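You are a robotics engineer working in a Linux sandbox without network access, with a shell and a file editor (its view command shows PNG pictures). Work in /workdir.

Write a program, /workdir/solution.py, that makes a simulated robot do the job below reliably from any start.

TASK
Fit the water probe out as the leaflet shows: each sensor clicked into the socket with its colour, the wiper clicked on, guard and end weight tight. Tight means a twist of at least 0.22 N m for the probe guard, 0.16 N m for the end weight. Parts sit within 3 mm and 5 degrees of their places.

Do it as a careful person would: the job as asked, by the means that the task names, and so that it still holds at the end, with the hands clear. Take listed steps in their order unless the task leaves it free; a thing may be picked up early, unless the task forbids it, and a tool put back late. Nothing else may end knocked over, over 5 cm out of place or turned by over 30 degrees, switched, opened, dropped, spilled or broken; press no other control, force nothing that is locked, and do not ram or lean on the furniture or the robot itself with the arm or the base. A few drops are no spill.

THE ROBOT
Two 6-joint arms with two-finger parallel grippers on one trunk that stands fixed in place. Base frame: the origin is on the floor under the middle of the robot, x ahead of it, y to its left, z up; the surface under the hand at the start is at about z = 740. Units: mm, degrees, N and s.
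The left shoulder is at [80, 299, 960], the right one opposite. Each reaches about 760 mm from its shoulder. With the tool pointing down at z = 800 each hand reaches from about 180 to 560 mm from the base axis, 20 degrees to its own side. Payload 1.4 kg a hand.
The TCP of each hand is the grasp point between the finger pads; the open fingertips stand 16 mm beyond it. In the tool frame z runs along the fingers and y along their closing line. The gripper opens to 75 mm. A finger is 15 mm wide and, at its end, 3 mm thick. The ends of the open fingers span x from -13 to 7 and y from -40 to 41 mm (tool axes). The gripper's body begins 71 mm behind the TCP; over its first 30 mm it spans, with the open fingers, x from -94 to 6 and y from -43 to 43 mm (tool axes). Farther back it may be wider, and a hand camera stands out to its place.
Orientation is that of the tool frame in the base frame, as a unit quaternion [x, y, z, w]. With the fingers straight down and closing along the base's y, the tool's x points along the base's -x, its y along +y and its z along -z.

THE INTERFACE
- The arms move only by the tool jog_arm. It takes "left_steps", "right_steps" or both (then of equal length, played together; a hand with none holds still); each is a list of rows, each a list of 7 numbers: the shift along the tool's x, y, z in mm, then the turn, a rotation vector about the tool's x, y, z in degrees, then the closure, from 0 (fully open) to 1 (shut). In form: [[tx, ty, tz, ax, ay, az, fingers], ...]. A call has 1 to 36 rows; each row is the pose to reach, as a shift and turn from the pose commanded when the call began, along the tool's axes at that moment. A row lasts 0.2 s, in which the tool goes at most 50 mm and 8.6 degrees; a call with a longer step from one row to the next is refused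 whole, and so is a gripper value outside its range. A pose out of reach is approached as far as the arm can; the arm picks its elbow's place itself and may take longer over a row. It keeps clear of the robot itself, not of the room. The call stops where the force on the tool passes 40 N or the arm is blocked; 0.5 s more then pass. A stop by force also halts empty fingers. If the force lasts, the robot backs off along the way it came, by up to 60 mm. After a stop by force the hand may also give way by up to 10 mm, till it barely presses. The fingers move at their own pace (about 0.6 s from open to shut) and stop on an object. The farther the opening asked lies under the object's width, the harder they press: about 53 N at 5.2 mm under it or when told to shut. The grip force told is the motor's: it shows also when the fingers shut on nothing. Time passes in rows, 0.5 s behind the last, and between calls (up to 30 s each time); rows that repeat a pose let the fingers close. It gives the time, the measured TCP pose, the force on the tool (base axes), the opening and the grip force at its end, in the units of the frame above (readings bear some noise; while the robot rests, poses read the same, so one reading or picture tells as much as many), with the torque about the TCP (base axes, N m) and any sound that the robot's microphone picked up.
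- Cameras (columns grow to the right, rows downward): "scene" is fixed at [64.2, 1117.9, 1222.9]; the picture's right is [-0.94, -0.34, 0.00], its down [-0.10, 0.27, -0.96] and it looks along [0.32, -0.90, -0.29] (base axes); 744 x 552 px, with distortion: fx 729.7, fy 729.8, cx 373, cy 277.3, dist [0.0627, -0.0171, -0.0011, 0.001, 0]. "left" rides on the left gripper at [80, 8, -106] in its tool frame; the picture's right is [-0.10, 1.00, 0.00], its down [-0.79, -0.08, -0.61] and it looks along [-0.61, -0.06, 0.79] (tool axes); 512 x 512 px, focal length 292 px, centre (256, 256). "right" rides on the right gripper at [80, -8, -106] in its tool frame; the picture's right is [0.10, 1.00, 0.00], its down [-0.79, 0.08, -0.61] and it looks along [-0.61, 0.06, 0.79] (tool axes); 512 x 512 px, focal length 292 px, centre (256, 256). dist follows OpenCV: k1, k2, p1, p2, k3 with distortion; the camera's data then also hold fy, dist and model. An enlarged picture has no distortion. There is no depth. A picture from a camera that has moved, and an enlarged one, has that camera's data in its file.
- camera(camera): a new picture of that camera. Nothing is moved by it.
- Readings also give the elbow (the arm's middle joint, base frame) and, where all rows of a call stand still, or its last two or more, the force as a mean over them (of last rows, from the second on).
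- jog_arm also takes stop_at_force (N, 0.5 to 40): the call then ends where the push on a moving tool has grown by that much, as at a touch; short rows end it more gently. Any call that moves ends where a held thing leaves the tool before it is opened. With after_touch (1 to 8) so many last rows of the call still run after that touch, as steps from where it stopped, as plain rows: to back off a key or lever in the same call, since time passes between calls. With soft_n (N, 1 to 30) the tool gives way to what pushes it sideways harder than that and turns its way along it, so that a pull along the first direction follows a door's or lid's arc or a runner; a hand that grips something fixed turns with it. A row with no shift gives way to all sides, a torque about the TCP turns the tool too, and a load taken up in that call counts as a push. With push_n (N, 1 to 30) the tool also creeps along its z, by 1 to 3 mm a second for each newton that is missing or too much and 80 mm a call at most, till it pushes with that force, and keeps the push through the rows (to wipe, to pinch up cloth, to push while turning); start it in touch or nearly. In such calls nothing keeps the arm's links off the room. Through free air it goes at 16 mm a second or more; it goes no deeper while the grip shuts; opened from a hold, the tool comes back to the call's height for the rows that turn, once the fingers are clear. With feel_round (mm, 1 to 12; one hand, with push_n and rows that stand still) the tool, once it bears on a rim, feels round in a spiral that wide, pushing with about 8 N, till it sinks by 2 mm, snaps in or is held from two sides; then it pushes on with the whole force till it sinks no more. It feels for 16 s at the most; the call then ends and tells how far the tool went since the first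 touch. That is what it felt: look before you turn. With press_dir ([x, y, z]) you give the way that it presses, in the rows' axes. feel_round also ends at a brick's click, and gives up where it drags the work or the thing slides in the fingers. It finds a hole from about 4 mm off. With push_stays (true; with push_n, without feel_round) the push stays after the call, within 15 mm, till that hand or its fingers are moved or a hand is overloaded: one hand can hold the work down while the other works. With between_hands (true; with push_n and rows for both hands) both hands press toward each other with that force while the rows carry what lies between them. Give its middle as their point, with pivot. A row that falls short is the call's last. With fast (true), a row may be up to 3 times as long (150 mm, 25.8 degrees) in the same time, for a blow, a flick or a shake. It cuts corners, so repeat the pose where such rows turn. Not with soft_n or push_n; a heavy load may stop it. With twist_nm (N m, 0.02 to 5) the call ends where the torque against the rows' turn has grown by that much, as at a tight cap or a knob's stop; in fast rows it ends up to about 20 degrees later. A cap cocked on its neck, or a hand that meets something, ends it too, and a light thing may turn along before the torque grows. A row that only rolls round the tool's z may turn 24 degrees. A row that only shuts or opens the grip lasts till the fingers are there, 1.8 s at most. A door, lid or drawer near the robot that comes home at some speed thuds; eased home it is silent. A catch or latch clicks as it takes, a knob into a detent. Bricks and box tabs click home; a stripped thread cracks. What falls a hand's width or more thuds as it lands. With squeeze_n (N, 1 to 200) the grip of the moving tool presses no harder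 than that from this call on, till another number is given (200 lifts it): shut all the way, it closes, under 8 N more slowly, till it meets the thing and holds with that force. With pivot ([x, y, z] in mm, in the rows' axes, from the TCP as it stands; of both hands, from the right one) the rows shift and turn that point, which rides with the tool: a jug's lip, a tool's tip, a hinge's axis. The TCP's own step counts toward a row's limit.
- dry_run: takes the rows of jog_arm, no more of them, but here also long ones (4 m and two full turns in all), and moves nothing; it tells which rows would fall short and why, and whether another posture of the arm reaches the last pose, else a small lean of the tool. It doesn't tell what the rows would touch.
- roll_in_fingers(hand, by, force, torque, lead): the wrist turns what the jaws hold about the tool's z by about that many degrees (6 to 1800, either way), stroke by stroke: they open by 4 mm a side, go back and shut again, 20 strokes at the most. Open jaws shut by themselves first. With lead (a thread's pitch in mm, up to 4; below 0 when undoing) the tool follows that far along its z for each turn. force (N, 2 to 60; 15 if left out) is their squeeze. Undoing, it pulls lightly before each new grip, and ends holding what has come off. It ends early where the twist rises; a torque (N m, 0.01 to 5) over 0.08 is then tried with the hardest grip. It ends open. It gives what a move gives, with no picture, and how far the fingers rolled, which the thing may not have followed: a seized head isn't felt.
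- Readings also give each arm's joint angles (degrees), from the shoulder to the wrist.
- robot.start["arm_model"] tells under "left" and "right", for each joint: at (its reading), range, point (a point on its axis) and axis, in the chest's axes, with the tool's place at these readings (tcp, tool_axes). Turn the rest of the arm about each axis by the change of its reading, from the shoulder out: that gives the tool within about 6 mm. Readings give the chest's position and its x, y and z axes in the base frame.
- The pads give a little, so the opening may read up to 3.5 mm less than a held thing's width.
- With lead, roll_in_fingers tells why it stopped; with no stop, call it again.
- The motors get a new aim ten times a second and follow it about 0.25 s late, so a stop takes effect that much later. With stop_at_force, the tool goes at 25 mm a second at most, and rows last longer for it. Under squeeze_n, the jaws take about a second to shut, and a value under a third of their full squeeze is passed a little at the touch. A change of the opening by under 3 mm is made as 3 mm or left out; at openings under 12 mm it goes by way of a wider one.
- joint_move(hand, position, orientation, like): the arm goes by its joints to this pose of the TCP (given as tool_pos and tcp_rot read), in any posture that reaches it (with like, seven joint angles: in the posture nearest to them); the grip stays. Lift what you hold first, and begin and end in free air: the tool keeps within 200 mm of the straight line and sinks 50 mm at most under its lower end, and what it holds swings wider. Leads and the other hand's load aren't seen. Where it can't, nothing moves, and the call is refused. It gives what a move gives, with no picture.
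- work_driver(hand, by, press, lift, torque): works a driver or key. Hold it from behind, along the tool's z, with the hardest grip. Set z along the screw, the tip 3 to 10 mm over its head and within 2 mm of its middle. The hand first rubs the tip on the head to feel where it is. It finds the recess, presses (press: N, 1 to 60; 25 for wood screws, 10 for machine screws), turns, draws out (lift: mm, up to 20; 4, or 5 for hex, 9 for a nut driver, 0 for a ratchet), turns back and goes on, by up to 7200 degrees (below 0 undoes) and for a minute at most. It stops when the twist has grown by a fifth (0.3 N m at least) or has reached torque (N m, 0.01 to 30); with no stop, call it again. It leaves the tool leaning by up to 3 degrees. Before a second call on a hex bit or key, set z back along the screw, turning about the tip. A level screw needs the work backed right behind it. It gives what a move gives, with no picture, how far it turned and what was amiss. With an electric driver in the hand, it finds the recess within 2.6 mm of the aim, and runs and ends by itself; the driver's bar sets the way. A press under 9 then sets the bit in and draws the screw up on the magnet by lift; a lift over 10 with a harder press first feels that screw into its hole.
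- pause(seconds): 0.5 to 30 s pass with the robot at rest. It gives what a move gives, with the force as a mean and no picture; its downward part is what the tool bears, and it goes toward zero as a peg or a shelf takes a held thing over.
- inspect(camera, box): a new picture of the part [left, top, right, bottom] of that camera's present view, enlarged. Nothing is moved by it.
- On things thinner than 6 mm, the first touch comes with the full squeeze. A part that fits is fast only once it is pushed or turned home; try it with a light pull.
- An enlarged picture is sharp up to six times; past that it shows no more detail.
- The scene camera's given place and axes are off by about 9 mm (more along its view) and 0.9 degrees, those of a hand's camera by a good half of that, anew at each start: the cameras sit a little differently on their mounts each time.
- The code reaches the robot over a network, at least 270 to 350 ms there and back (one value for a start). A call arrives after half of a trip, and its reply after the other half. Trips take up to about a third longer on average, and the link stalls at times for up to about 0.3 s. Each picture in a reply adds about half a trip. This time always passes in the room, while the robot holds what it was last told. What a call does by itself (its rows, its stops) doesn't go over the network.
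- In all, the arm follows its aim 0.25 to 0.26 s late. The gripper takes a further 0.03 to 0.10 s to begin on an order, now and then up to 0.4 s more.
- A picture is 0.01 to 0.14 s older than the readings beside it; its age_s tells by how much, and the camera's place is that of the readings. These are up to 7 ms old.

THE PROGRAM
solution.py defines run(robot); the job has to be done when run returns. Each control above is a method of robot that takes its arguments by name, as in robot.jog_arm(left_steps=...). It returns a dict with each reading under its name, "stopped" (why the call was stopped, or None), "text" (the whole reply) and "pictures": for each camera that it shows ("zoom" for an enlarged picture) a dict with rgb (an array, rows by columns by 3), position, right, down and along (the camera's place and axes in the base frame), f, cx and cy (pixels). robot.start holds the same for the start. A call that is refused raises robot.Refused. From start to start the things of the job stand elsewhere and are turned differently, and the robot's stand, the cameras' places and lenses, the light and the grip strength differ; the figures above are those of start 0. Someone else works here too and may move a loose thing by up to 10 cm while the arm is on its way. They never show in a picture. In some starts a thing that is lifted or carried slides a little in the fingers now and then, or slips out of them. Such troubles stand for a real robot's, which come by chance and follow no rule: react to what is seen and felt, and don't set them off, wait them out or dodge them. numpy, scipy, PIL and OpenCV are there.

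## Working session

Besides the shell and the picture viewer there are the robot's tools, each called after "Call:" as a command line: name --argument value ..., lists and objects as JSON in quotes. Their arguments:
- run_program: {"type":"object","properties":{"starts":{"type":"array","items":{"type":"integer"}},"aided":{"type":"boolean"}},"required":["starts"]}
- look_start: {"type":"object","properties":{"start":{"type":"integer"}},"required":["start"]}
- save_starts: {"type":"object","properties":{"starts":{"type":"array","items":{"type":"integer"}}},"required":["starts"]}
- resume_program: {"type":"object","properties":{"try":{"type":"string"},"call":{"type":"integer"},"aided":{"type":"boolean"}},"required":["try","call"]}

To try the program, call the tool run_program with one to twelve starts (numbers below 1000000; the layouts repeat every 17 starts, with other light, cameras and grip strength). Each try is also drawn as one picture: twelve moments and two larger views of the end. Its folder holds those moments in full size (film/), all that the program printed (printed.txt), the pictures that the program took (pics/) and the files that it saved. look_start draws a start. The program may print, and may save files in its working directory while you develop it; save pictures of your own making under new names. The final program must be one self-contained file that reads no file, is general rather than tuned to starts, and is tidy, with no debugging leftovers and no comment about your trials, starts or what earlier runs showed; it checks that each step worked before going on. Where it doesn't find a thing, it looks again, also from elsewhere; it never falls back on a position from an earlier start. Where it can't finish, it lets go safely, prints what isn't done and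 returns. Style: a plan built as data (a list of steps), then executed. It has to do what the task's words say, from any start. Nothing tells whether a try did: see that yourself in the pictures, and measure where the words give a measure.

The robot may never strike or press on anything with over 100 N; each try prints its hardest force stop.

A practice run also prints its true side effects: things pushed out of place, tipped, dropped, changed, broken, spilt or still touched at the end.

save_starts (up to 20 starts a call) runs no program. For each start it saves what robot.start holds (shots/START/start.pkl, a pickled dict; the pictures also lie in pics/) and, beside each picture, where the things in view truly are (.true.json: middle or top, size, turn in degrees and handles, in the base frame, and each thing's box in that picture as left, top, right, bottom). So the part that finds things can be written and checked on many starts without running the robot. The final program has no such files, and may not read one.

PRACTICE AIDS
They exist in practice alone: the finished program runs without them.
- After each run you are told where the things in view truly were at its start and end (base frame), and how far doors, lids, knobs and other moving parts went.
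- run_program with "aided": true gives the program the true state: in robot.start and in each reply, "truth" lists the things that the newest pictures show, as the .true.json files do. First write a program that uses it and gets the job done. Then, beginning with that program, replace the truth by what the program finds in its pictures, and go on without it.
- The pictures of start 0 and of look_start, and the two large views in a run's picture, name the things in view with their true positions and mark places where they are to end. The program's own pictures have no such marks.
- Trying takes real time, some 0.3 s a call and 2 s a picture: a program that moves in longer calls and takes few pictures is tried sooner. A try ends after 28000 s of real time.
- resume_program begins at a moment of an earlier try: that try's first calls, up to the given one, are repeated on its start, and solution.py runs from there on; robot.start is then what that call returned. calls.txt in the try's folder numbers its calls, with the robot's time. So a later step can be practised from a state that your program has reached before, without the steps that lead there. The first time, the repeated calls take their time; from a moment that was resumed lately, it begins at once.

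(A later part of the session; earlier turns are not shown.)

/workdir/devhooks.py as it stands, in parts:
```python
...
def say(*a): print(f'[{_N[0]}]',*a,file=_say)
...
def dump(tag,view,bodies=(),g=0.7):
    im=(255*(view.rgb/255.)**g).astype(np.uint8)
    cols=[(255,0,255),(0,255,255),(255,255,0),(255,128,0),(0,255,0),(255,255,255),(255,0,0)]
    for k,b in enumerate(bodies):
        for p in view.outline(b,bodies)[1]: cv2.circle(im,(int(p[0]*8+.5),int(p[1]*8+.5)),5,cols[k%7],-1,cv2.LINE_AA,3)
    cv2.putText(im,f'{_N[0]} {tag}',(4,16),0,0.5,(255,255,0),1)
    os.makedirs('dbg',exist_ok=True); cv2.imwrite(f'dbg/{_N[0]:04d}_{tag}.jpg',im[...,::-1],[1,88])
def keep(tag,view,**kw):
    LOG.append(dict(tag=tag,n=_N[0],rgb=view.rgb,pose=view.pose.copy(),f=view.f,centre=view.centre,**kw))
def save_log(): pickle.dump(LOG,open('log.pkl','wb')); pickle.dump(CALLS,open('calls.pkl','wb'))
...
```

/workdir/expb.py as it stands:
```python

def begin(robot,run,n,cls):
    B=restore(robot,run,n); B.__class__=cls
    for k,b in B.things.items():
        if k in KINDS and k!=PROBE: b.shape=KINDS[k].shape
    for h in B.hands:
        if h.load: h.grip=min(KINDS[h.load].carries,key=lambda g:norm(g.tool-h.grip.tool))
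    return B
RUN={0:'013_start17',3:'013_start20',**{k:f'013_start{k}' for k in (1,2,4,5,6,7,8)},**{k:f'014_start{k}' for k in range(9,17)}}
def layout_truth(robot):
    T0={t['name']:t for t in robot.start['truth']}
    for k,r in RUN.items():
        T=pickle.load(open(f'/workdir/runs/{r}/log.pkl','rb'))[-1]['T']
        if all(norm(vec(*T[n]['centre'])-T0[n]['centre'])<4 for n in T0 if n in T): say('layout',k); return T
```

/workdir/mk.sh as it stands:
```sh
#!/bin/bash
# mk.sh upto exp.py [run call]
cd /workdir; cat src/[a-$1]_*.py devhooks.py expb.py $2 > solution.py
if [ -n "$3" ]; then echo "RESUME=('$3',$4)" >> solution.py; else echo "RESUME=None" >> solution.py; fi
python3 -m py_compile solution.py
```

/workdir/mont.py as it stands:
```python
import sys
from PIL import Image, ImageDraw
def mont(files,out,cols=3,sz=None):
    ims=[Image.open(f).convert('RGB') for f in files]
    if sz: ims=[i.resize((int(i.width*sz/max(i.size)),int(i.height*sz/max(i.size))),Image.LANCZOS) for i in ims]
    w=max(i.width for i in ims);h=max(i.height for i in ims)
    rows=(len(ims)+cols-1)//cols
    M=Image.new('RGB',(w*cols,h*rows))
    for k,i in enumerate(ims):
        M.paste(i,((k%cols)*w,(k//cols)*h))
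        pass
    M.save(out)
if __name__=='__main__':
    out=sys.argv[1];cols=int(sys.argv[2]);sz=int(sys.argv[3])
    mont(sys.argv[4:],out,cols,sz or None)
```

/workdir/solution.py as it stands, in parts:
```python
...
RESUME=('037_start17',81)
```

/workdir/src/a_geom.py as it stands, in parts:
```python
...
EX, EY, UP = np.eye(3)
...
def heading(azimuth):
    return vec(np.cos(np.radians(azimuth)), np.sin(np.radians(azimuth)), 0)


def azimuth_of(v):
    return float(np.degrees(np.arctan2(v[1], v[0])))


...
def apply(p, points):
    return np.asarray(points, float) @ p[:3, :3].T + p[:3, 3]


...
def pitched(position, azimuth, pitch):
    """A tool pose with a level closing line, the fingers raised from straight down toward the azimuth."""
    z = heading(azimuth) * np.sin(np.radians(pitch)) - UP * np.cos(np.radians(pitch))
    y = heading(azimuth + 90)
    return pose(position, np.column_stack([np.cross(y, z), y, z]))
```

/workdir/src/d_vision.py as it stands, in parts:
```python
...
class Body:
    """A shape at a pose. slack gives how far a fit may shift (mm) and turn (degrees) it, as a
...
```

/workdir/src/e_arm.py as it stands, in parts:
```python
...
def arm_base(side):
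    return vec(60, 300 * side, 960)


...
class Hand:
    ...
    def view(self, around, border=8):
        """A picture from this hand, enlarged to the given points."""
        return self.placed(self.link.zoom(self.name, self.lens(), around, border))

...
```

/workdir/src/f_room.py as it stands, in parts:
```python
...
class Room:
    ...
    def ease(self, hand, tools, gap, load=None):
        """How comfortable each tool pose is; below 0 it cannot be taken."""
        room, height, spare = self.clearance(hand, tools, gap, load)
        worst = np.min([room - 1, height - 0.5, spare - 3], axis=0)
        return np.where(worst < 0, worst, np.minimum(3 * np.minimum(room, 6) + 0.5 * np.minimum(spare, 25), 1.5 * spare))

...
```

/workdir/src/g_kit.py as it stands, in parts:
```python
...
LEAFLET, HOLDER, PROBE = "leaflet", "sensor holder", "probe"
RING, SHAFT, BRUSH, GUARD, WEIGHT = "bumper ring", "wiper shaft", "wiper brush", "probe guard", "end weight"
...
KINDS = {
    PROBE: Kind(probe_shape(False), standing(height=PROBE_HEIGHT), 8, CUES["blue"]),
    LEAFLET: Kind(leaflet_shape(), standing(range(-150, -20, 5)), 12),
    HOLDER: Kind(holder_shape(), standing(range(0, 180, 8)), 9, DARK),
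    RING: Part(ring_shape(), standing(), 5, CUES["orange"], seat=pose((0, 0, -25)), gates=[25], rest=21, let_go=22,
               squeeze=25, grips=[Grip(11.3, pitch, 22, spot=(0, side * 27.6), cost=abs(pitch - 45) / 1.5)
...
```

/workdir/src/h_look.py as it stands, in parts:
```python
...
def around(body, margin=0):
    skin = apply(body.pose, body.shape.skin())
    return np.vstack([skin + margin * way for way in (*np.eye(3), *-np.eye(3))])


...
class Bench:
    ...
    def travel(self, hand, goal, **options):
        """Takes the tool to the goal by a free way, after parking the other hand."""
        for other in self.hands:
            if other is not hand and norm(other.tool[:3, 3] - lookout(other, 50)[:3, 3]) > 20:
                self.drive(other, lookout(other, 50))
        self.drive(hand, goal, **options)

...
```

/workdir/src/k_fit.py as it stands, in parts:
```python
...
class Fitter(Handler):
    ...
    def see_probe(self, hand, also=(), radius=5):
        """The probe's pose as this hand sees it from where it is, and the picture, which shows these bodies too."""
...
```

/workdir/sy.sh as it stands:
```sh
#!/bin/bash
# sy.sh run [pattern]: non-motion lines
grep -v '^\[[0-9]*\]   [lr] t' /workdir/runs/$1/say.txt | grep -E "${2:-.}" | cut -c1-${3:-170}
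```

```bash
cd /workdir && ./sy.sh 038_start17 'STEP|choice|lowered|press|TROUBLE|gauge|stroke|twist|gripped|DONE|Trace|scan|confirm' 130 | sed -E 's/ +/ /g'
```

```text
[81] STEP yellow sensor 1 126.5
[81] choice yellow sensor left 0 23 False
[89] gripped 10.7 [ 1.05 -0.3 0.23]
[101] lowered 12 5.6 [-2.8 0.3 1.5] ('T', 522, 22, 845, -150, 0)
[102] press 4 [ 0.62 0.79 -4.96] [ 5.2 -1.2 3.1] False
[103] press 8 [ 1.12 1.29 -6.58] [ 2.5 -0.8 7.2] False
[104] press 12 [ 1.33 1.29 -7.49] [ 1.2 -0.4 11.1] False
[105] press 16 [ 0.52 0.89 -8.4 ] [ 2.4 -0.3 13.8] False
[106] press 20 [ 0.33 1.41 -10.04] [ 0.3 1. 18.3] False
[107] press 24 [ -0.85 1.69 -12.38] [-6.5 3. 20.6] True
[111] gauge yellow sensor 0.97 [ 0.25 -0.11 0.1 ] [-0.28 -0.13 0.06] ('T', 522, 22, 838, -151, 0)
[111] STEP red sensor 4 171.7
[111] choice red sensor left 0 24 False
[118] gripped 10.7 [ 0.45 -0.28 0.33]
[131] lowered 12 1.2 [-1.9 1.7 3.6] ('T', 499, -2, 839, -70, 2)
[132] press 4 [ 0.11 0.29 -1.02] [ 0.9 -1.1 8. ] False
[133] press 8 [-0.29 0.29 -2.03] [-0.8 1.1 11.6] False
[134] press 12 [-0.9 0.59 -4.16] [-3.6 2.5 16. ] True
[138] gauge red sensor 0.96 [0.24 0.6 0.29] [-0.29 0.02 0.06] ('T', 498, -2, 838, -70, 0)
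[138] STEP blue sensor 7 210.7
[138] choice blue sensor left 0 15 False
[146] gripped 10.7 [ 0.14 -0.12 -0.62]
[158] lowered 12 0.8 [-0.6 0.5 2.5] ('T', 499, 22, 839, -166, 1)
[159] press 4 [-0.2 0. -0.72] [-0.2 0. 5.4] False
[160] press 8 [-0.5 0.3 -1.62] [-3.7 2.7 5.4] False
[161] press 12 [-0.68 0.69 -3.14] [-4.6 2.4 11.3] False
[162] press 16 [-1.09 0.89 -5.26] [-3.2 1.1 17. ] True
[166] gauge blue sensor 0.99 [0.09 0.25 0.07] [-0.11 0.04 0.01] ('T', 498, 22, 838, -166, 0)
[166] STEP wiper shaft 10 252.9
[166] choice wiper shaft right 0 22 False
[173] gripped 10.4 [-1.1 -0.3 0.67]
[188] lowered 78 64.8 [-4.1 -3.9 -3.3] ('T', 509, 9, 903, -174, 0)
[199] lowered 12 4.8 [-0.4 0.6 1.5] ('T', 510, 10, 842, -171, 0)
[200] press 4 [-0.67 -0.49 -3.42] [-1. -0.6 1.6] False
[201] press 8 [-0.58 0.42 -4.72] [1.2 1.2 7.6] False
[202] press 12 [-0.98 1.13 -5.52] [2.8 3.7 9.8] False
[203] press 16 [-0.48 0.32 -7.33] [-4.2 -3.3 10. ] False
[204] press 20 [-0.36 -0.66 -9.66] [-4.8 -3.1 16. ] True
[208] gauge wiper shaft 0.99 [ 0.09 -0.11 -0.03] [0.11 0.04 0.03] ('T', 510, 10, 838, -167, 0)
[208] STEP wiper brush 15 319.2
[208] choice wiper brush right 11 24 False
[215] gripped 12.9 [-0.15 -0.05 0.31]
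[230] lowered 8 7.9 [9.7 0.4 5.3] ('T', 512, 1, 925, -92, 0)
[236] lowered 8 6.3 [8.7 2.3 4. ] ('T', 510, 3, 923, -91, 1)
[244] lowered 8 5.6 [ 2.6 -1.2 3.8] ('T', 510, 3, 923, -91, 1)
[252] lowered 8 7.3 [4.3 0. 5.2] ('T', 511, -2, 925, -91, 2)
[253] TROUBLE the wiper brush does not go in
[263] lowered 8 7.9 [ 8.2 -0.4 7. ] ('T', 512, 2, 925, -91, 1)
[269] lowered 8 6.5 [ 6.9 -0.3 5.4] ('T', 512, 1, 925, -91, 2)
[280] lowered 8 5.5 [3.9 0.1 4.8] ('T', 510, 3, 923, -91, 1)
[281] press 4 [ 0.72 -1.22 -4.85] [6.8 1.9 4.6] False
[282] press 8 [ 0.72 -1.24 -6.27] [3.6 1.3 7.7] False
[283] press 12 [ 0.91 -1.53 -7.68] [ 2.6 -0.2 12.3] False
[284] press 16 [-0.38 -0.42 -8.79] [-6.6 -1.7 11.6] False
[285] press 20 [ -0.3 -0.93 -10.54] [-5.9 -1.5 14.4] True
[289] gauge wiper brush 0.8 [-0.26 -0.08 0.23] [ 0.11 -0.22 -1.7 ] ('T', 510, 3, 917, -92, 0)
[289] STEP probe guard 25 417.8
[289] choice probe guard right 4 21 False
[295] gripped 57.0 [-0. 0.23 0.24]
[300] TROUBLE the probe guard slipped out of the fingers
[305] scan probe guard 0.46 [356.72 197.69 769. ]
[306] confirm probe guard [0.49, 0.48] [356.56 195.55 772.87] 62.09570023540729
[306] scan probe guard 0.37 [ 532.72 -314.31 769. ]
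[307] confirm probe guard [0.49, 0.76] [ 541.65 -327.87 766.52] -97.95222428946447
[307] choice probe guard right 4 20 False
[316] gripped 57.0 [ 0.21 -0.07 0.14]
[327] lowered 110 98.0 [ 1.5 0.1 -0.7] ('T', 510, 11, 933, 115, 1)
[334] lowered 80 67.2 [-1.3 -0.4 0.8] ('T', 510, 10, 902, 115, 1)
[344] lowered 14 10.9 [-3.6 -1.7 4.9] ('T', 511, 11, 849, 115, 0)
[349] lowered 14 4.4 [-7.3 -4.7 4.3] ('T', 510, 10, 842, 115, 0)
[355] gauge probe guard 0.67 [ 0.11 -0.06 3.82] [-0.08 0.13 -0. ] ('T', 510, 10, 842, 69, 0)
[359] stroke 56.2 0 0.14 False ('T', 510, 10, 841, -31, 0)
[362] gauge probe guard 0.7 [ 0.28 -0.11 1.49] [-0.06 0.01 -0. ] ('T', 510, 10, 841, -31, 0)
[365] stroke 57.0 0 0.1 False ('T', 510, 10, 841, -130, 0)
[368] gauge probe guard 0.63 [ 0.11 -0.1 3.35] [ 0.01 -0.01 -0. ] ('T', 510, 10, 841, -130, 0)
[372] stroke 57.4 0 0.12 False ('T', 510, 10, 840, 130, 0)
[375] gauge probe guard 0.66 [ 0.12 -0.09 1.42] [ 0.04 -0.05 0.01] ('T', 510, 10, 840, 129, 0)
[378] stroke 55.9 0 0.05 False ('T', 510, 10, 839, 30, 0)
[381] gauge probe guard 0.68 [ 0.1 -0.13 1.5 ] [-0.04 -0.02 0. ] ('T', 510, 10, 839, 30, 0)
[384] stroke 57.0 0 0.07 False ('T', 510, 10, 839, -70, 0)
[387] gauge probe guard 0.71 [ 0.1 -0.11 1.5 ] [-0.05 0. 0. ] ('T', 510, 10, 839, -70, 0)
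[390] stroke 57.4 0 0.13 False ('T', 510, 10, 838, -170, 0)
[393] gauge probe guard 0.65 [ 0.28 -0.09 1.43] [ 0.03 0. -0. ] ('T', 510, 10, 838, -170, 0)
[396] stroke 55.9 0 0.09 False ('T', 510, 10, 838, 91, 0)
[399] gauge probe guard 0.68 [ 0.25 -0.1 1.57] [ 0. -0. -0.] ('T', 510, 10, 838, 91, 0)
[402] stroke 57.0 0 0.12 False ('T', 510, 10, 837, -9, 0)
[405] gauge probe guard 0.59 [ 0.35 -0.1 -0.08] [-0.03 0.03 -0. ] ('T', 510, 10, 837, -9, 0)
[409] stroke 57.4 0 0.09 False ('T', 510, 10, 837, -109, 0)
[412] gauge probe guard 0.79 [ 0.32 -0.11 1.3 ] [-0.05 0.07 0. ] ('T', 510, 10, 837, -109, 0)
[415] stroke 55.9 1 0.14 False ('T', 510, 10, 836, 152, 0)
[418] gauge probe guard 0.78 [ 0.23 -0.09 0.76] [ 0.07 0.02 -0.02] ('T', 510, 10, 836, 153, 0)
[421] stroke 56.2 63 -0.15 True ('T', 510, 10, 836, 120, 0)
[422] twist 0.39
[423] twist 0.7
[424] twist 0.8
[425] twist 0.88
[428] gauge probe guard 0.75 [ 0.27 -0.07 0.58] [-0.02 0.07 0. ] ('T', 510, 10, 836, 115, 0)
[429] STEP end weight 43 690.2
[429] choice end weight right 0 32 False
[436] gripped 54.8 [0.41 0.31 0.47]
[445] lowered 10 5.9 [-9.2 -5.6 -0.1] ('T', 510, 10, 966, 46, 0)
[451] gauge end weight 0.86 [-1.02 -0.16 6.13] [-0.07 0.36 -0.02] ('T', 510, 10, 966, 1, 0)
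[455] stroke 55.5 -1 0.12 False ('T', 510, 10, 965, -109, 0)
[458] gauge end weight 0.91 [-1.43 -0.04 5.46] [ 0.06 -0.1 -0.01] ('T', 510, 10, 965, -109, 0)
[461] stroke 55.1 0 0.15 False ('T', 510, 10, 965, 142, 0)
[464] gauge end weight 0.9 [-1.25 -0.16 4.91] [ 0.09 -0.14 0.02] ('T', 510, 10, 965, 142, 0)
[468] stroke 54.8 1 0.09 False ('T', 510, 10, 964, 33, 0)
[471] gauge end weight 0.9 [-1.46 -0.09 4.25] [ 0. -0.22 0.02] ('T', 510, 10, 964, 33, 0)
[474] stroke 54.8 0 0.17 False ('T', 510, 10, 963, -76, 0)
[477] gauge end weight 0.92 [-1. 0.03 3.76] [-0.17 -0.26 0.05] ('T', 510, 10, 963, -76, 0)
[480] stroke 55.1 0 0.18 False ('T', 510, 10, 963, 174, 0)
[483] gauge end weight 0.85 [-1.1 -0.11 3.16] [-0.04 -0.33 0.06] ('T', 510, 10, 963, 174, 0)
[487] stroke 55.1 0 0.18 False ('T', 510, 10, 962, 64, 0)
[490] gauge end weight 0.89 [-0.5 -0.29 2.72] [ 0.08 -0.41 0.07] ('T', 510, 10, 962, 64, 0)
[493] stroke 55.5 0 0.17 False ('T', 510, 10, 962, -46, 0)
[496] gauge end weight 0.98 [0.13 0.36 0.7 ] [-0.22 -0.04 0.03] ('T', 510, 10, 962, -46, 0)
[500] stroke 55.5 1 0.03 False ('T', 510, 10, 961, -155, 0)
[503] gauge end weight 0.88 [-0.19 0.31 0.65] [-0.19 -0.13 0.04] ('T', 510, 10, 961, -155, 0)
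[506] stroke 55.5 0 0.02 False ('T', 510, 10, 960, 95, 0)
[509] gauge end weight 0.86 [-0.03 0.38 0.7 ] [-0.17 -0.15 0.07] ('T', 510, 10, 960, 95, 0)
[512] stroke 54.8 56 -0.25 True ('T', 510, 10, 960, 46, 0)
[513] twist 0.64
[514] twist 0.69
[515] twist 0.68
[518] gauge end weight 0.92 [-0.19 -0.23 0.67] [ 0.26 -0.14 -0.04] ('T', 510, 10, 960, 46, 0)
[521] DONE
```

View /workdir/runs/038_start17/film.png

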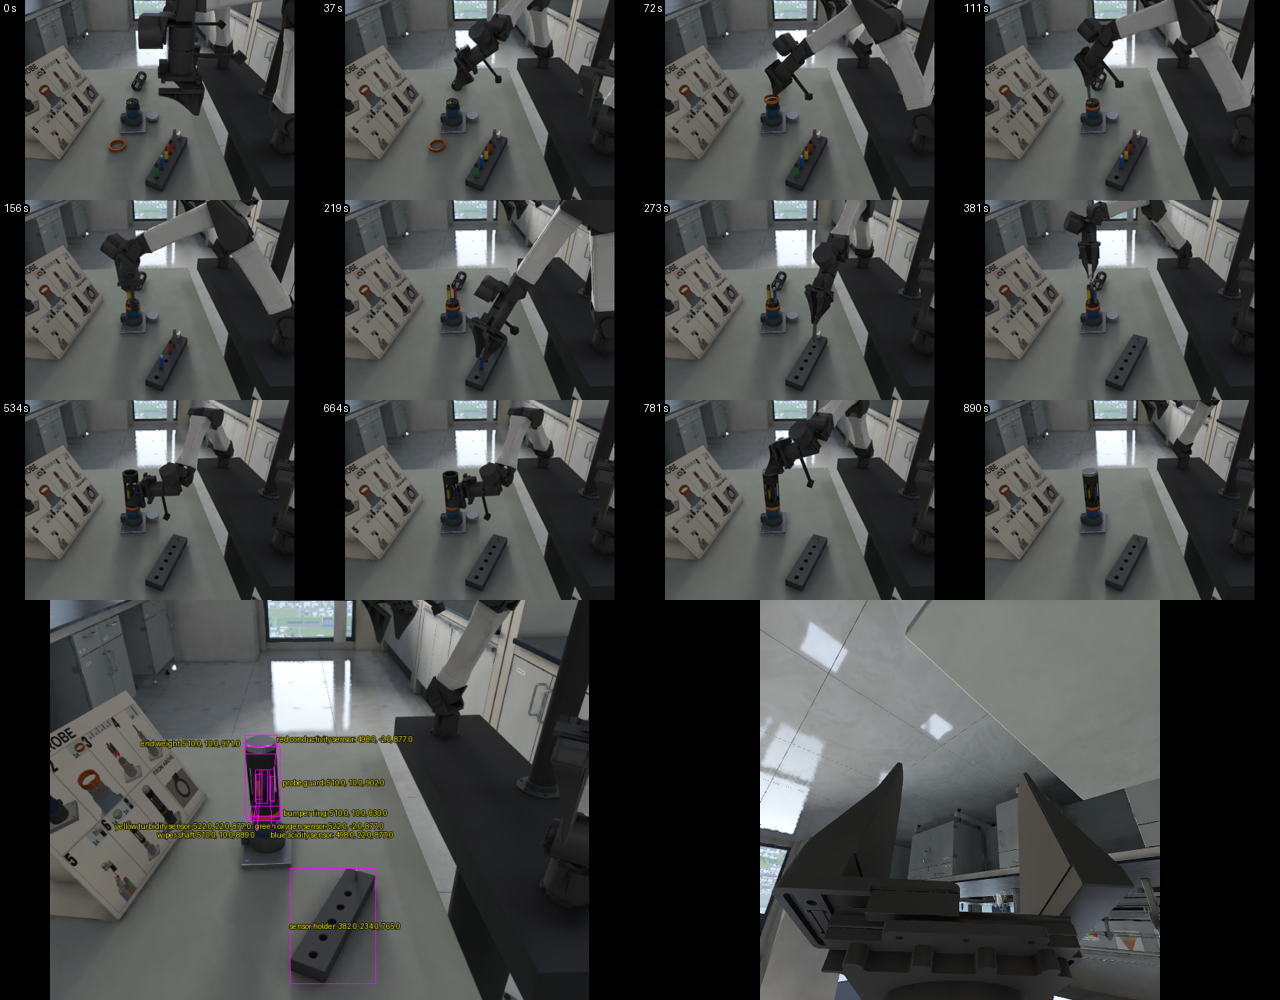

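```bash
cd /workdir && grep -E '^\[(29[3-9]|300)\]' runs/038_start17/say.txt | sed -E 's/ +/ /g' | cut -c1-220; python3 - <<'E'
import pickle
C=pickle.load(open('/workdir/runs/038_start17/calls.pkl','rb'))
for c in C:
    if 295<=c['n']<=301:
        T={t['name']:t for t in c['reply'].get('truth',[])}
        t=T.get('probe guard'); print(c['n'],c['control'],t and (t['centre'],t['yaw'],t['tilt']), c['reply']['stopped'])
    if c['n']==300: print(c['reply']['text'][:900]); print(len(c['args']['right_steps']))
E
grep -E '^\[(21[5-9]|2[2-8][0-9])\] (rel|load)' runs/038_start17/say.txt | sed -E 's/ +/ /g' | cut -c1-120 | head -24
```

```text
[293] look probe guard 0.84 [ 514.2 -284.55 768.09] [-0.76 0.19 -1.13] [ 0.07 -0.01 -0.03]
[294] r t430.9 [ 511.33 -300.49 772.15] n3 err [0.43 0.4 0.24] [ 0.3 0.1 -0.15] F[1.1, 0.1, 0.3] T[0.02, 0.04, 0.03] gap 74.7/0.0 
[295] r t432.4 [ 511.14 -300.9 771.68] n2 err [ 0.24 -0.01 -0.23] [-0.03 0.13 -0.07] F[-2.4, -0.1, 2.0] T[-0.01, -0.05, 0.0] gap 57.0/52.6 {'squeeze_n': 200} 
[295] gripped 57.0 [-0. 0.23 0.24]
[296] r t433.6 [ 511.33 -301.1 781.37] n2 err [ 0.19 -0.2 -2.31] [0.01 0.16 0.02] F[5.5, -0.4, -3.0] T[0.07, -0.02, 0.04] gap 57.0/52.8 
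[297] r t435.2 [ 510.83 -300.8 813.72] n4 err [-0.31 0.1 0.05] [-0.01 -0.16 -0.02] F[0.0, 0.3, -2.5] T[0.01, -0.04, -0.01] gap 58.1/0.0 
[298] load probe guard 0.13 [ 0.86 -1.01 0.97] [ 0.02 0.8 -0.56]
[299] load probe guard 0.21 [3.17 2. 6.53] [ -0.08 -17.58 0.22]
[300] r t438.3 [ 511.98 -299.18 815.99] n23 err [ -1.64 -302.73 -166.68] [ 60.44 89.87 -100.29] F[-0.9, -0.2, 2.4] T[-0.02, 0.04, 0.05] gap 0.0/40.7 stopped in row 1 (right hand): the held thing left the tool; the comman
[300] TROUBLE the probe guard slipped out of the fingers
295 jog_arm ([498.0, -343.0, 769.0], 168.0, 90) None
296 jog_arm ([498.0, -343.0, 778.0], -9.0, 90) None
297 jog_arm ([505.0, -328.0, 778.0], -19.0, 93) None
298 inspect ([519.0, -320.0, 769.0], -7.0, 90) None
299 inspect ([536.0, -322.0, 769.0], -7.0, 90) None
300 jog_arm ([542.0, -323.0, 769.0], -7.0, 90) stopped in row 1 (right hand): the held thing left the tool; the commanded pose is now the measured one
t: 438.3
left_tool_pos: [187.1, 458.4, 1072.3]
left_tcp_rot: [-0.435, 0.876, 0.092, 0.188]
left_wrist_force: [0.3, -0.6, -1.1]
left_wrist_torque: [0.01, 0.0, 0.02]
left_finger_gap: 24.8
left_finger_force: 0.0
left_joint angles: [-51.1, -23.1, 0.0, 101.8, 77.1, 90.6, 1.6]
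left_elbow: [7.0, 235.0, 1203.0]
right_tool_pos: [508.3, -293.2, 818.0]
right_tcp_rot: [0.762, 0.64, 0.079, -0.059]
right_wrist_force: [-0.9, -0.2, 2.4]
right_wrist_torque: [-0.02, 0.04, 0.05]
right_finger_gap: 0.0
right_finger_force: 40.7
right_joint angles: [-8.9, 45.0, 0.0, 82.3, 52.0, 78.7, 91.2]
right_elbow: [264.0, -332.2, 1146.9]
right joints allow a turn about the tool's z of: [20.0, -220.0]
chest position: [0.1, 0.0, 960.0]
chest axes: [[1.0, 0.0, 0.0], [0.0, 1.0, 0.0], [0.0, 0.0, 1.0]]
stopped in row 1 (right hand): the held thing left the tool; the commanded pose is now the measured one
23
301 jog_arm ([542.0, -323.0, 769.0], -7.0, 90) None
[218] load wiper brush 0.71 [-1.23 0.44 0.41] [ 0.3 -2.58 0.17]
[220] load wiper brush 0.73 [-0.11 0.15 0.17] [-0.1 0.16 -0.05]
[220] rel [-1.2 -0.8 28.4 2.1 0.1] ('T', 509, 3, 945, -93, 0)
[222] load wiper brush 0.75 [-0.05 -0. 0.02] [0.13 0.38 0.43]
[222] rel [-1.4 -0.1 15.7 -0.1 0.3] ('T', 510, 3, 932, -91, 2)
[224] load wiper brush 0.7 [-0.27 0.02 0.35] [ 0.04 -0.17 -0.09]
[224] rel [-1. -1.6 11.2 -0. -0.1] ('T', 509, 2, 928, -91, 2)
[226] load wiper brush 0.68 [-0.12 0.06 0.24] [-0.08 -0.24 -0.03]
[226] rel [-0.9 -0.2 11.7 0.2 -0.1] ('T', 510, 2, 928, -91, 2)
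[228] load wiper brush 0.68 [-0.09 -0.06 0.12] [ 0.19 -0.22 0.32]
[228] rel [-0.5 -0.3 12.8 0.4 0.2] ('T', 510, 1, 929, -92, 2)
[232] load wiper brush 0.74 [-0.13 0.04 0.22] [-0.04 0.03 -0.07]
[232] rel [ 0.1 2. 13.1 0.8 0.1] ('T', 512, 0, 930, -92, 1)
[234] load wiper brush 0.72 [-0.19 -0. 0.28] [-0. -0.41 -0.14]
[234] rel [ 0.6 -0.1 11.3 -0.1 -0.1] ('T', 510, 0, 928, -92, 3)
[238] load wiper brush 0.74 [-0. -0.04 0.01] [ 0.18 -0.16 0.44]
[238] rel [-1.4 -1.5 11.6 0.5 0.2] ('T', 509, 2, 928, -91, 2)
[240] load wiper brush 0.72 [ 0.01 0.01 -0.08] [-0.04 0.63 -0.37]
[240] rel [ 1. -0.4 11.9 -1. -0.2] ('T', 510, 0, 928, -92, 3)
[242] load wiper brush 0.75 [-0.13 0.04 0.23] [-0.03 -0.54 0.11]
[242] rel [-1.5 -0.1 11.3 0.2 -0.2] ('T', 510, 2, 928, -91, 2)
[246] load wiper brush 0.7 [-0.08 0.03 0.18] [-0.06 0.11 -0.13]
[246] rel [-2.9 -0.1 12.2 0.8 -0. ] ('T', 511, 3, 929, -91, 1)
[248] load wiper brush 0.7 [-0.17 0.06 0.21] [-0.12 -0.51 -0.2 ]
```

```bash
cd /workdir; cat calib.py; cat cal_plug.py | head -40; python3 mont.py /tmp/o.png 3 512 runs/038_start17/dbg/*look_brush* runs/038_start17/dbg/0218_load* runs/038_start17/dbg/0224_load* runs/038_start17/dbg/*gauge_brush* runs/038_start17/dbg/0321_probe*
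```

```text
from dev import *
globals().update(load_src('d'))
from scipy.optimize import least_squares
def calibrate(make,par,free,items,reaches=(1,0.7,0.5,0.4,0.4),sig=None):
    """items: list of (view, pose); the sampling is frozen to that of the first shape."""
    par=dict(par); poses=[p.copy() for v,p in items]
    for reach in reaches:
        counts=[]; orig=Shape._shares
        def rec(self,l,f):
            r=orig(self,l,f); counts.append(r); return r
        Shape._shares=rec; sh=make(par); Shape._shares=orig
        def build(p):
            it=iter(counts); Shape._shares=lambda s,l,f: next(it); r=make(p); Shape._shares=orig; return r
        J=[];r=[];W=[]
        shs=[build({**par,k:par[k]+0.01}) for k in free]
        for i,(v,_) in enumerate(items):
            b=Body(sh,poses[i]); eye=apply(inv(b.pose),v.eye)
            pts,px,n,c=v.outline(b)
            rows,_=sh.edges(eye); allp=apply(b.pose,rows[:,:3])
            idx=np.array([np.argmin(((allp-p)**2).sum(1)) for p in pts])
            span=max(2,reach*v.f/np.median(v.depth(pts)))
            off,tr=v.match(px,n,c,span)
            Ji=np.zeros((len(pts),len(free)+6*len(items)))
            for k,s2 in enumerate(shs): Ji[:,k]=((v.project(apply(b.pose,s2.edges(eye)[0][idx,:3]))-px)*n).sum(1)/0.01
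            for k in range(6):
                d=np.zeros(6);d[k]=0.01
                Ji[:,len(free)+6*i+k]=((v.project(apply(nudged(b.pose,d),rows[idx,:3]))-px)*n).sum(1)/0.01
            J.append(Ji/span);r.append(off/span);W.append(tr)
        J=np.vstack(J);r=np.concatenate(r);W=np.concatenate(W);x=np.zeros(J.shape[1])
        for w in (1,.5,.3,.2,.2):
            ww=W/(1+((r-J@x)/w)**2)**2
            x=np.linalg.solve(J.T@(J*ww[:,None])+1e-2*np.eye(len(x)),J.T@(ww*r))
        for k,n in enumerate(free): par[n]+=x[k]
        for i in range(len(items)): poses[i]=nudged(poses[i],x[len(free)+6*i:len(free)+6*i+6])
    print({k:round(float(v),2) for k,v in par.items()})
    return par,poses
CUE={k:unit(np.array(v,float)) for k,v in dict(red=(2,-1,-1),blue=(-1,-0.15,1.15),yellow=(1,0.7,-1.7),green=(-1.2,1.6,-0.4),orange=(1,0,-1),dark=(-1,-1,-1),light=(1,1,1)).items()}
from calib import *
globals().update(load_src('d'))
import calib
Shape=calib.Shape; Body=calib.Body; View=calib.View
L=pickle.load(open('runs/007_start0/log.pkl','rb'))
def mk(colour):
    def make(p):
        s=Shape(1.0).flank(p['pr'],2,11,CUES['yellow']).circle(p['tr'],p['tz'],CUES['yellow'],(-1,1),facing=1).circle(p['r0'],p['sh'],inner=(-1,1),facing=1)
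        if colour=='shaft': return s.flank(p['r0'],14,80).solid(Tube(5.8,12.5,90))
        cue=CUES[colour]
        s.flank(p['r0'],14,33).flank(p['r'],35,56,cue).circle(p['r'],p['b0'],cue,(-1,1),facing=1)
        if colour in('green','yellow'): s.circle(p['r'],p['b1'],cue,(0,-1),facing=1)
        return s.solid(Tube(5.7,12.5,68))
    return make
for colour,i in (('green',2),('red',11),('yellow',20),('blue',28)):
    e=L[i]; v=as_view(View,e)
    par=dict(pr=3.77,tr=3.3,tz=0.4,r0=5.9,sh=11.7,r=5.9,b0=33.8,b1=69.2)
    b=Body(mk(colour)(par),e['part'],slack(4,1)); settle(v,b,3)
    par,poses=calibrate(mk(colour),par,['pr','tr','tz','r0','sh']+(['r'] if colour in('green','yellow') else []),[(v,b.pose)])
    print(colour,poses[0][:3,3]-e['part'][:3,3],poses[0][:3,2]*57.3, 'dist',norm(poses[0][:3,3]-v.eye))
```

View /tmp/o.png

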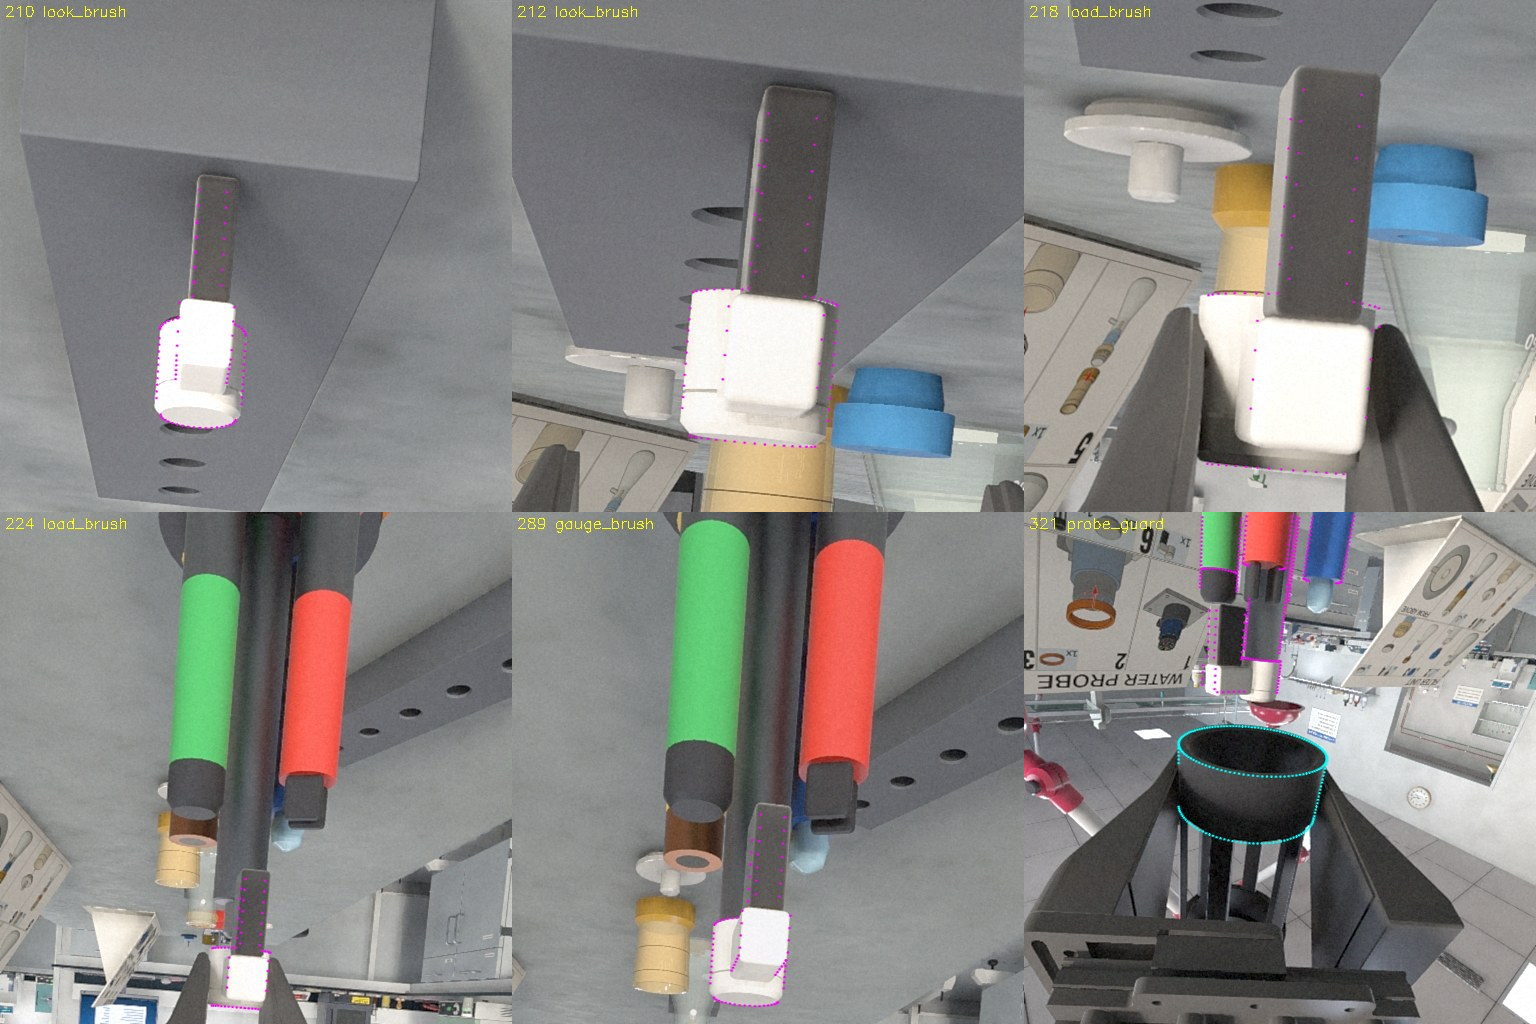

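```bash
cd /workdir && head -2 runs/038_start17/calls.txt; tail -2 runs/038_start17/calls.txt; ls runs/038_start17/ck; cat > exp22.py <<'E'
def run(robot):
    try:
        B=begin(robot,*RESUME,Fitter)
        P=B.things[PROBE].pose; name=BRUSH; mid=apply(P@KINDS[name].seat,KINDS[name].middle)
        for h in B.hands[::-1]:
            for turn,pitch in ((-50,75),(-25,85),(0,60),(25,75),(50,55),(0,35)):
                az=azimuth_of(mid-arm_base(h.side))+turn
                T=pitched(mid+(15+(80-pitch)*.4)*UP-35*heading(az),az,pitch)
                if B.room.ease(h,[T],75)[0]<10: continue
                h.closure=0; B.travel(h,T)
                seen,v=B.see_probe(h)
                z=h.view(around(Body(KINDS[name].shape,seen@KINDS[name].seat),3))
                keep('cal',z,probe=seen); dump('cal',z,[Body(KINDS[name].shape,seen@KINDS[name].seat)])
    except Exception: say(traceback.format_exc()[-700:])
    save_log()
E
./mk.sh l exp22.py 038_start17 289
```

```text
1 1.6 s jog_arm
2 1.9 s inspect
520 884.4 s jog_arm
521 889.4 s jog_arm
111.pkl
138.pkl
166.pkl
208.pkl
289.pkl
429.pkl
81.pkl
```

Call:
resume_program --try "038_start17" --call 289 --aided true

```text
start 17: the program ran to its end; ended at 466 s after 37 calls; force stops 0; side effects: none; picture: runs/039_start17/film.png
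truly, at the start (base frame, mm): bumper ring middle [564.0, 150.0, 745.0], turned 98.0 degrees; green oxygen sensor middle [425.0, 318.0, 783.0], turned -117.0 degrees; blue acidity sensor middle [409.0, 286.0, 783.0], turned -117.0 degrees; yellow turbidity sensor middle [392.0, 254.0, 783.0], turned -117.0 degrees; red conductivity sensor middle [376.0, 222.0, 783.0], turned -117.0 degrees; wiper shaft middle [360.0, 190.0, 795.0], turned -117.0 degrees; wiper brush middle [338.0, 148.0, 780.0], turned -117.0 degrees; probe guard middle [498.0, -343.0, 769.0], turned -101.0 degrees; end weight middle [432.0, -19.0, 750.0], turned 49.0 degrees; sensor holder middle [382.0, 234.0, 765.0], turned -117.0 degrees; funnel lid middle [535.0, 505.0, 753.0], turned -90.0 degrees; silicone bung middle [470.0, 565.0, 753.0], turned -90.0 degrees
truly, at the end (base frame, mm): bumper ring middle [510.0, 10.0, 830.0], turned 84.0 degrees; green oxygen sensor middle [522.0, -2.0, 877.0], turned -150.0 degrees; blue acidity sensor middle [498.0, 22.0, 878.0], turned -169.0 degrees; yellow turbidity sensor middle [522.0, 22.0, 877.0], turned -151.0 degrees; red conductivity sensor middle [498.0, -2.0, 877.0], turned -68.0 degrees; wiper shaft middle [510.0, 10.0, 889.0], turned -167.0 degrees; wiper brush middle [510.0, 3.0, 931.0], turned -92.0 degrees; probe guard middle [498.0, -343.0, 769.0], turned -101.0 degrees; end weight middle [432.0, -19.0, 750.0], turned 49.0 degrees; sensor holder middle [383.0, 234.0, 765.0], turned -117.0 degrees; probe leaflet middle [806.0, -15.0, 873.0], turned -101.0 degrees
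```

```bash
cd /workdir && ./sy.sh 039_start17 'probe|Trace' 120; python3 mont.py /tmp/o.png 5 310 runs/039_start17/dbg/*cal*
```

```text
[291] probe None 0.85 [-1.02 -0.1   0.98] [ 0.24 -0.32 -0.73]
[294] probe None 0.89 [-0.45 -0.25  0.92] [0.34 0.02 0.32]
[297] probe None 0.86 [0.48 0.06 0.67] [0.11 0.   0.01]
[300] probe None 0.87 [1.45 0.03 0.22] [ 0.37 -0.41  0.03]
[303] probe None 0.88 [ 0.62 -1.18 -0.58] [ 0.28 -0.04  0.2 ]
[306] probe None 0.84 [0.55 0.   0.28] [-0.03  0.01  0.09]
[310] probe None 0.87 [ 0.17 -1.2  -1.34] [ 0.09 -0.38  0.17]
[313] probe None 0.92 [1.   0.07 0.1 ] [-0.14 -0.31  0.1 ]
[316] probe None 0.86 [ 0.25 -0.39  1.02] [-0.   -0.09  0.13]
[319] probe None 0.87 [-1.28 -0.55  0.55] [-0.37 -0.15  0.26]
[322] probe None 0.84 [-2.83 -0.45  0.76] [ 0.14 -0.03  0.05]
[325] probe None 0.85 [-0.95  0.48 -0.15] [-0.06 -0.03 -0.17]
```

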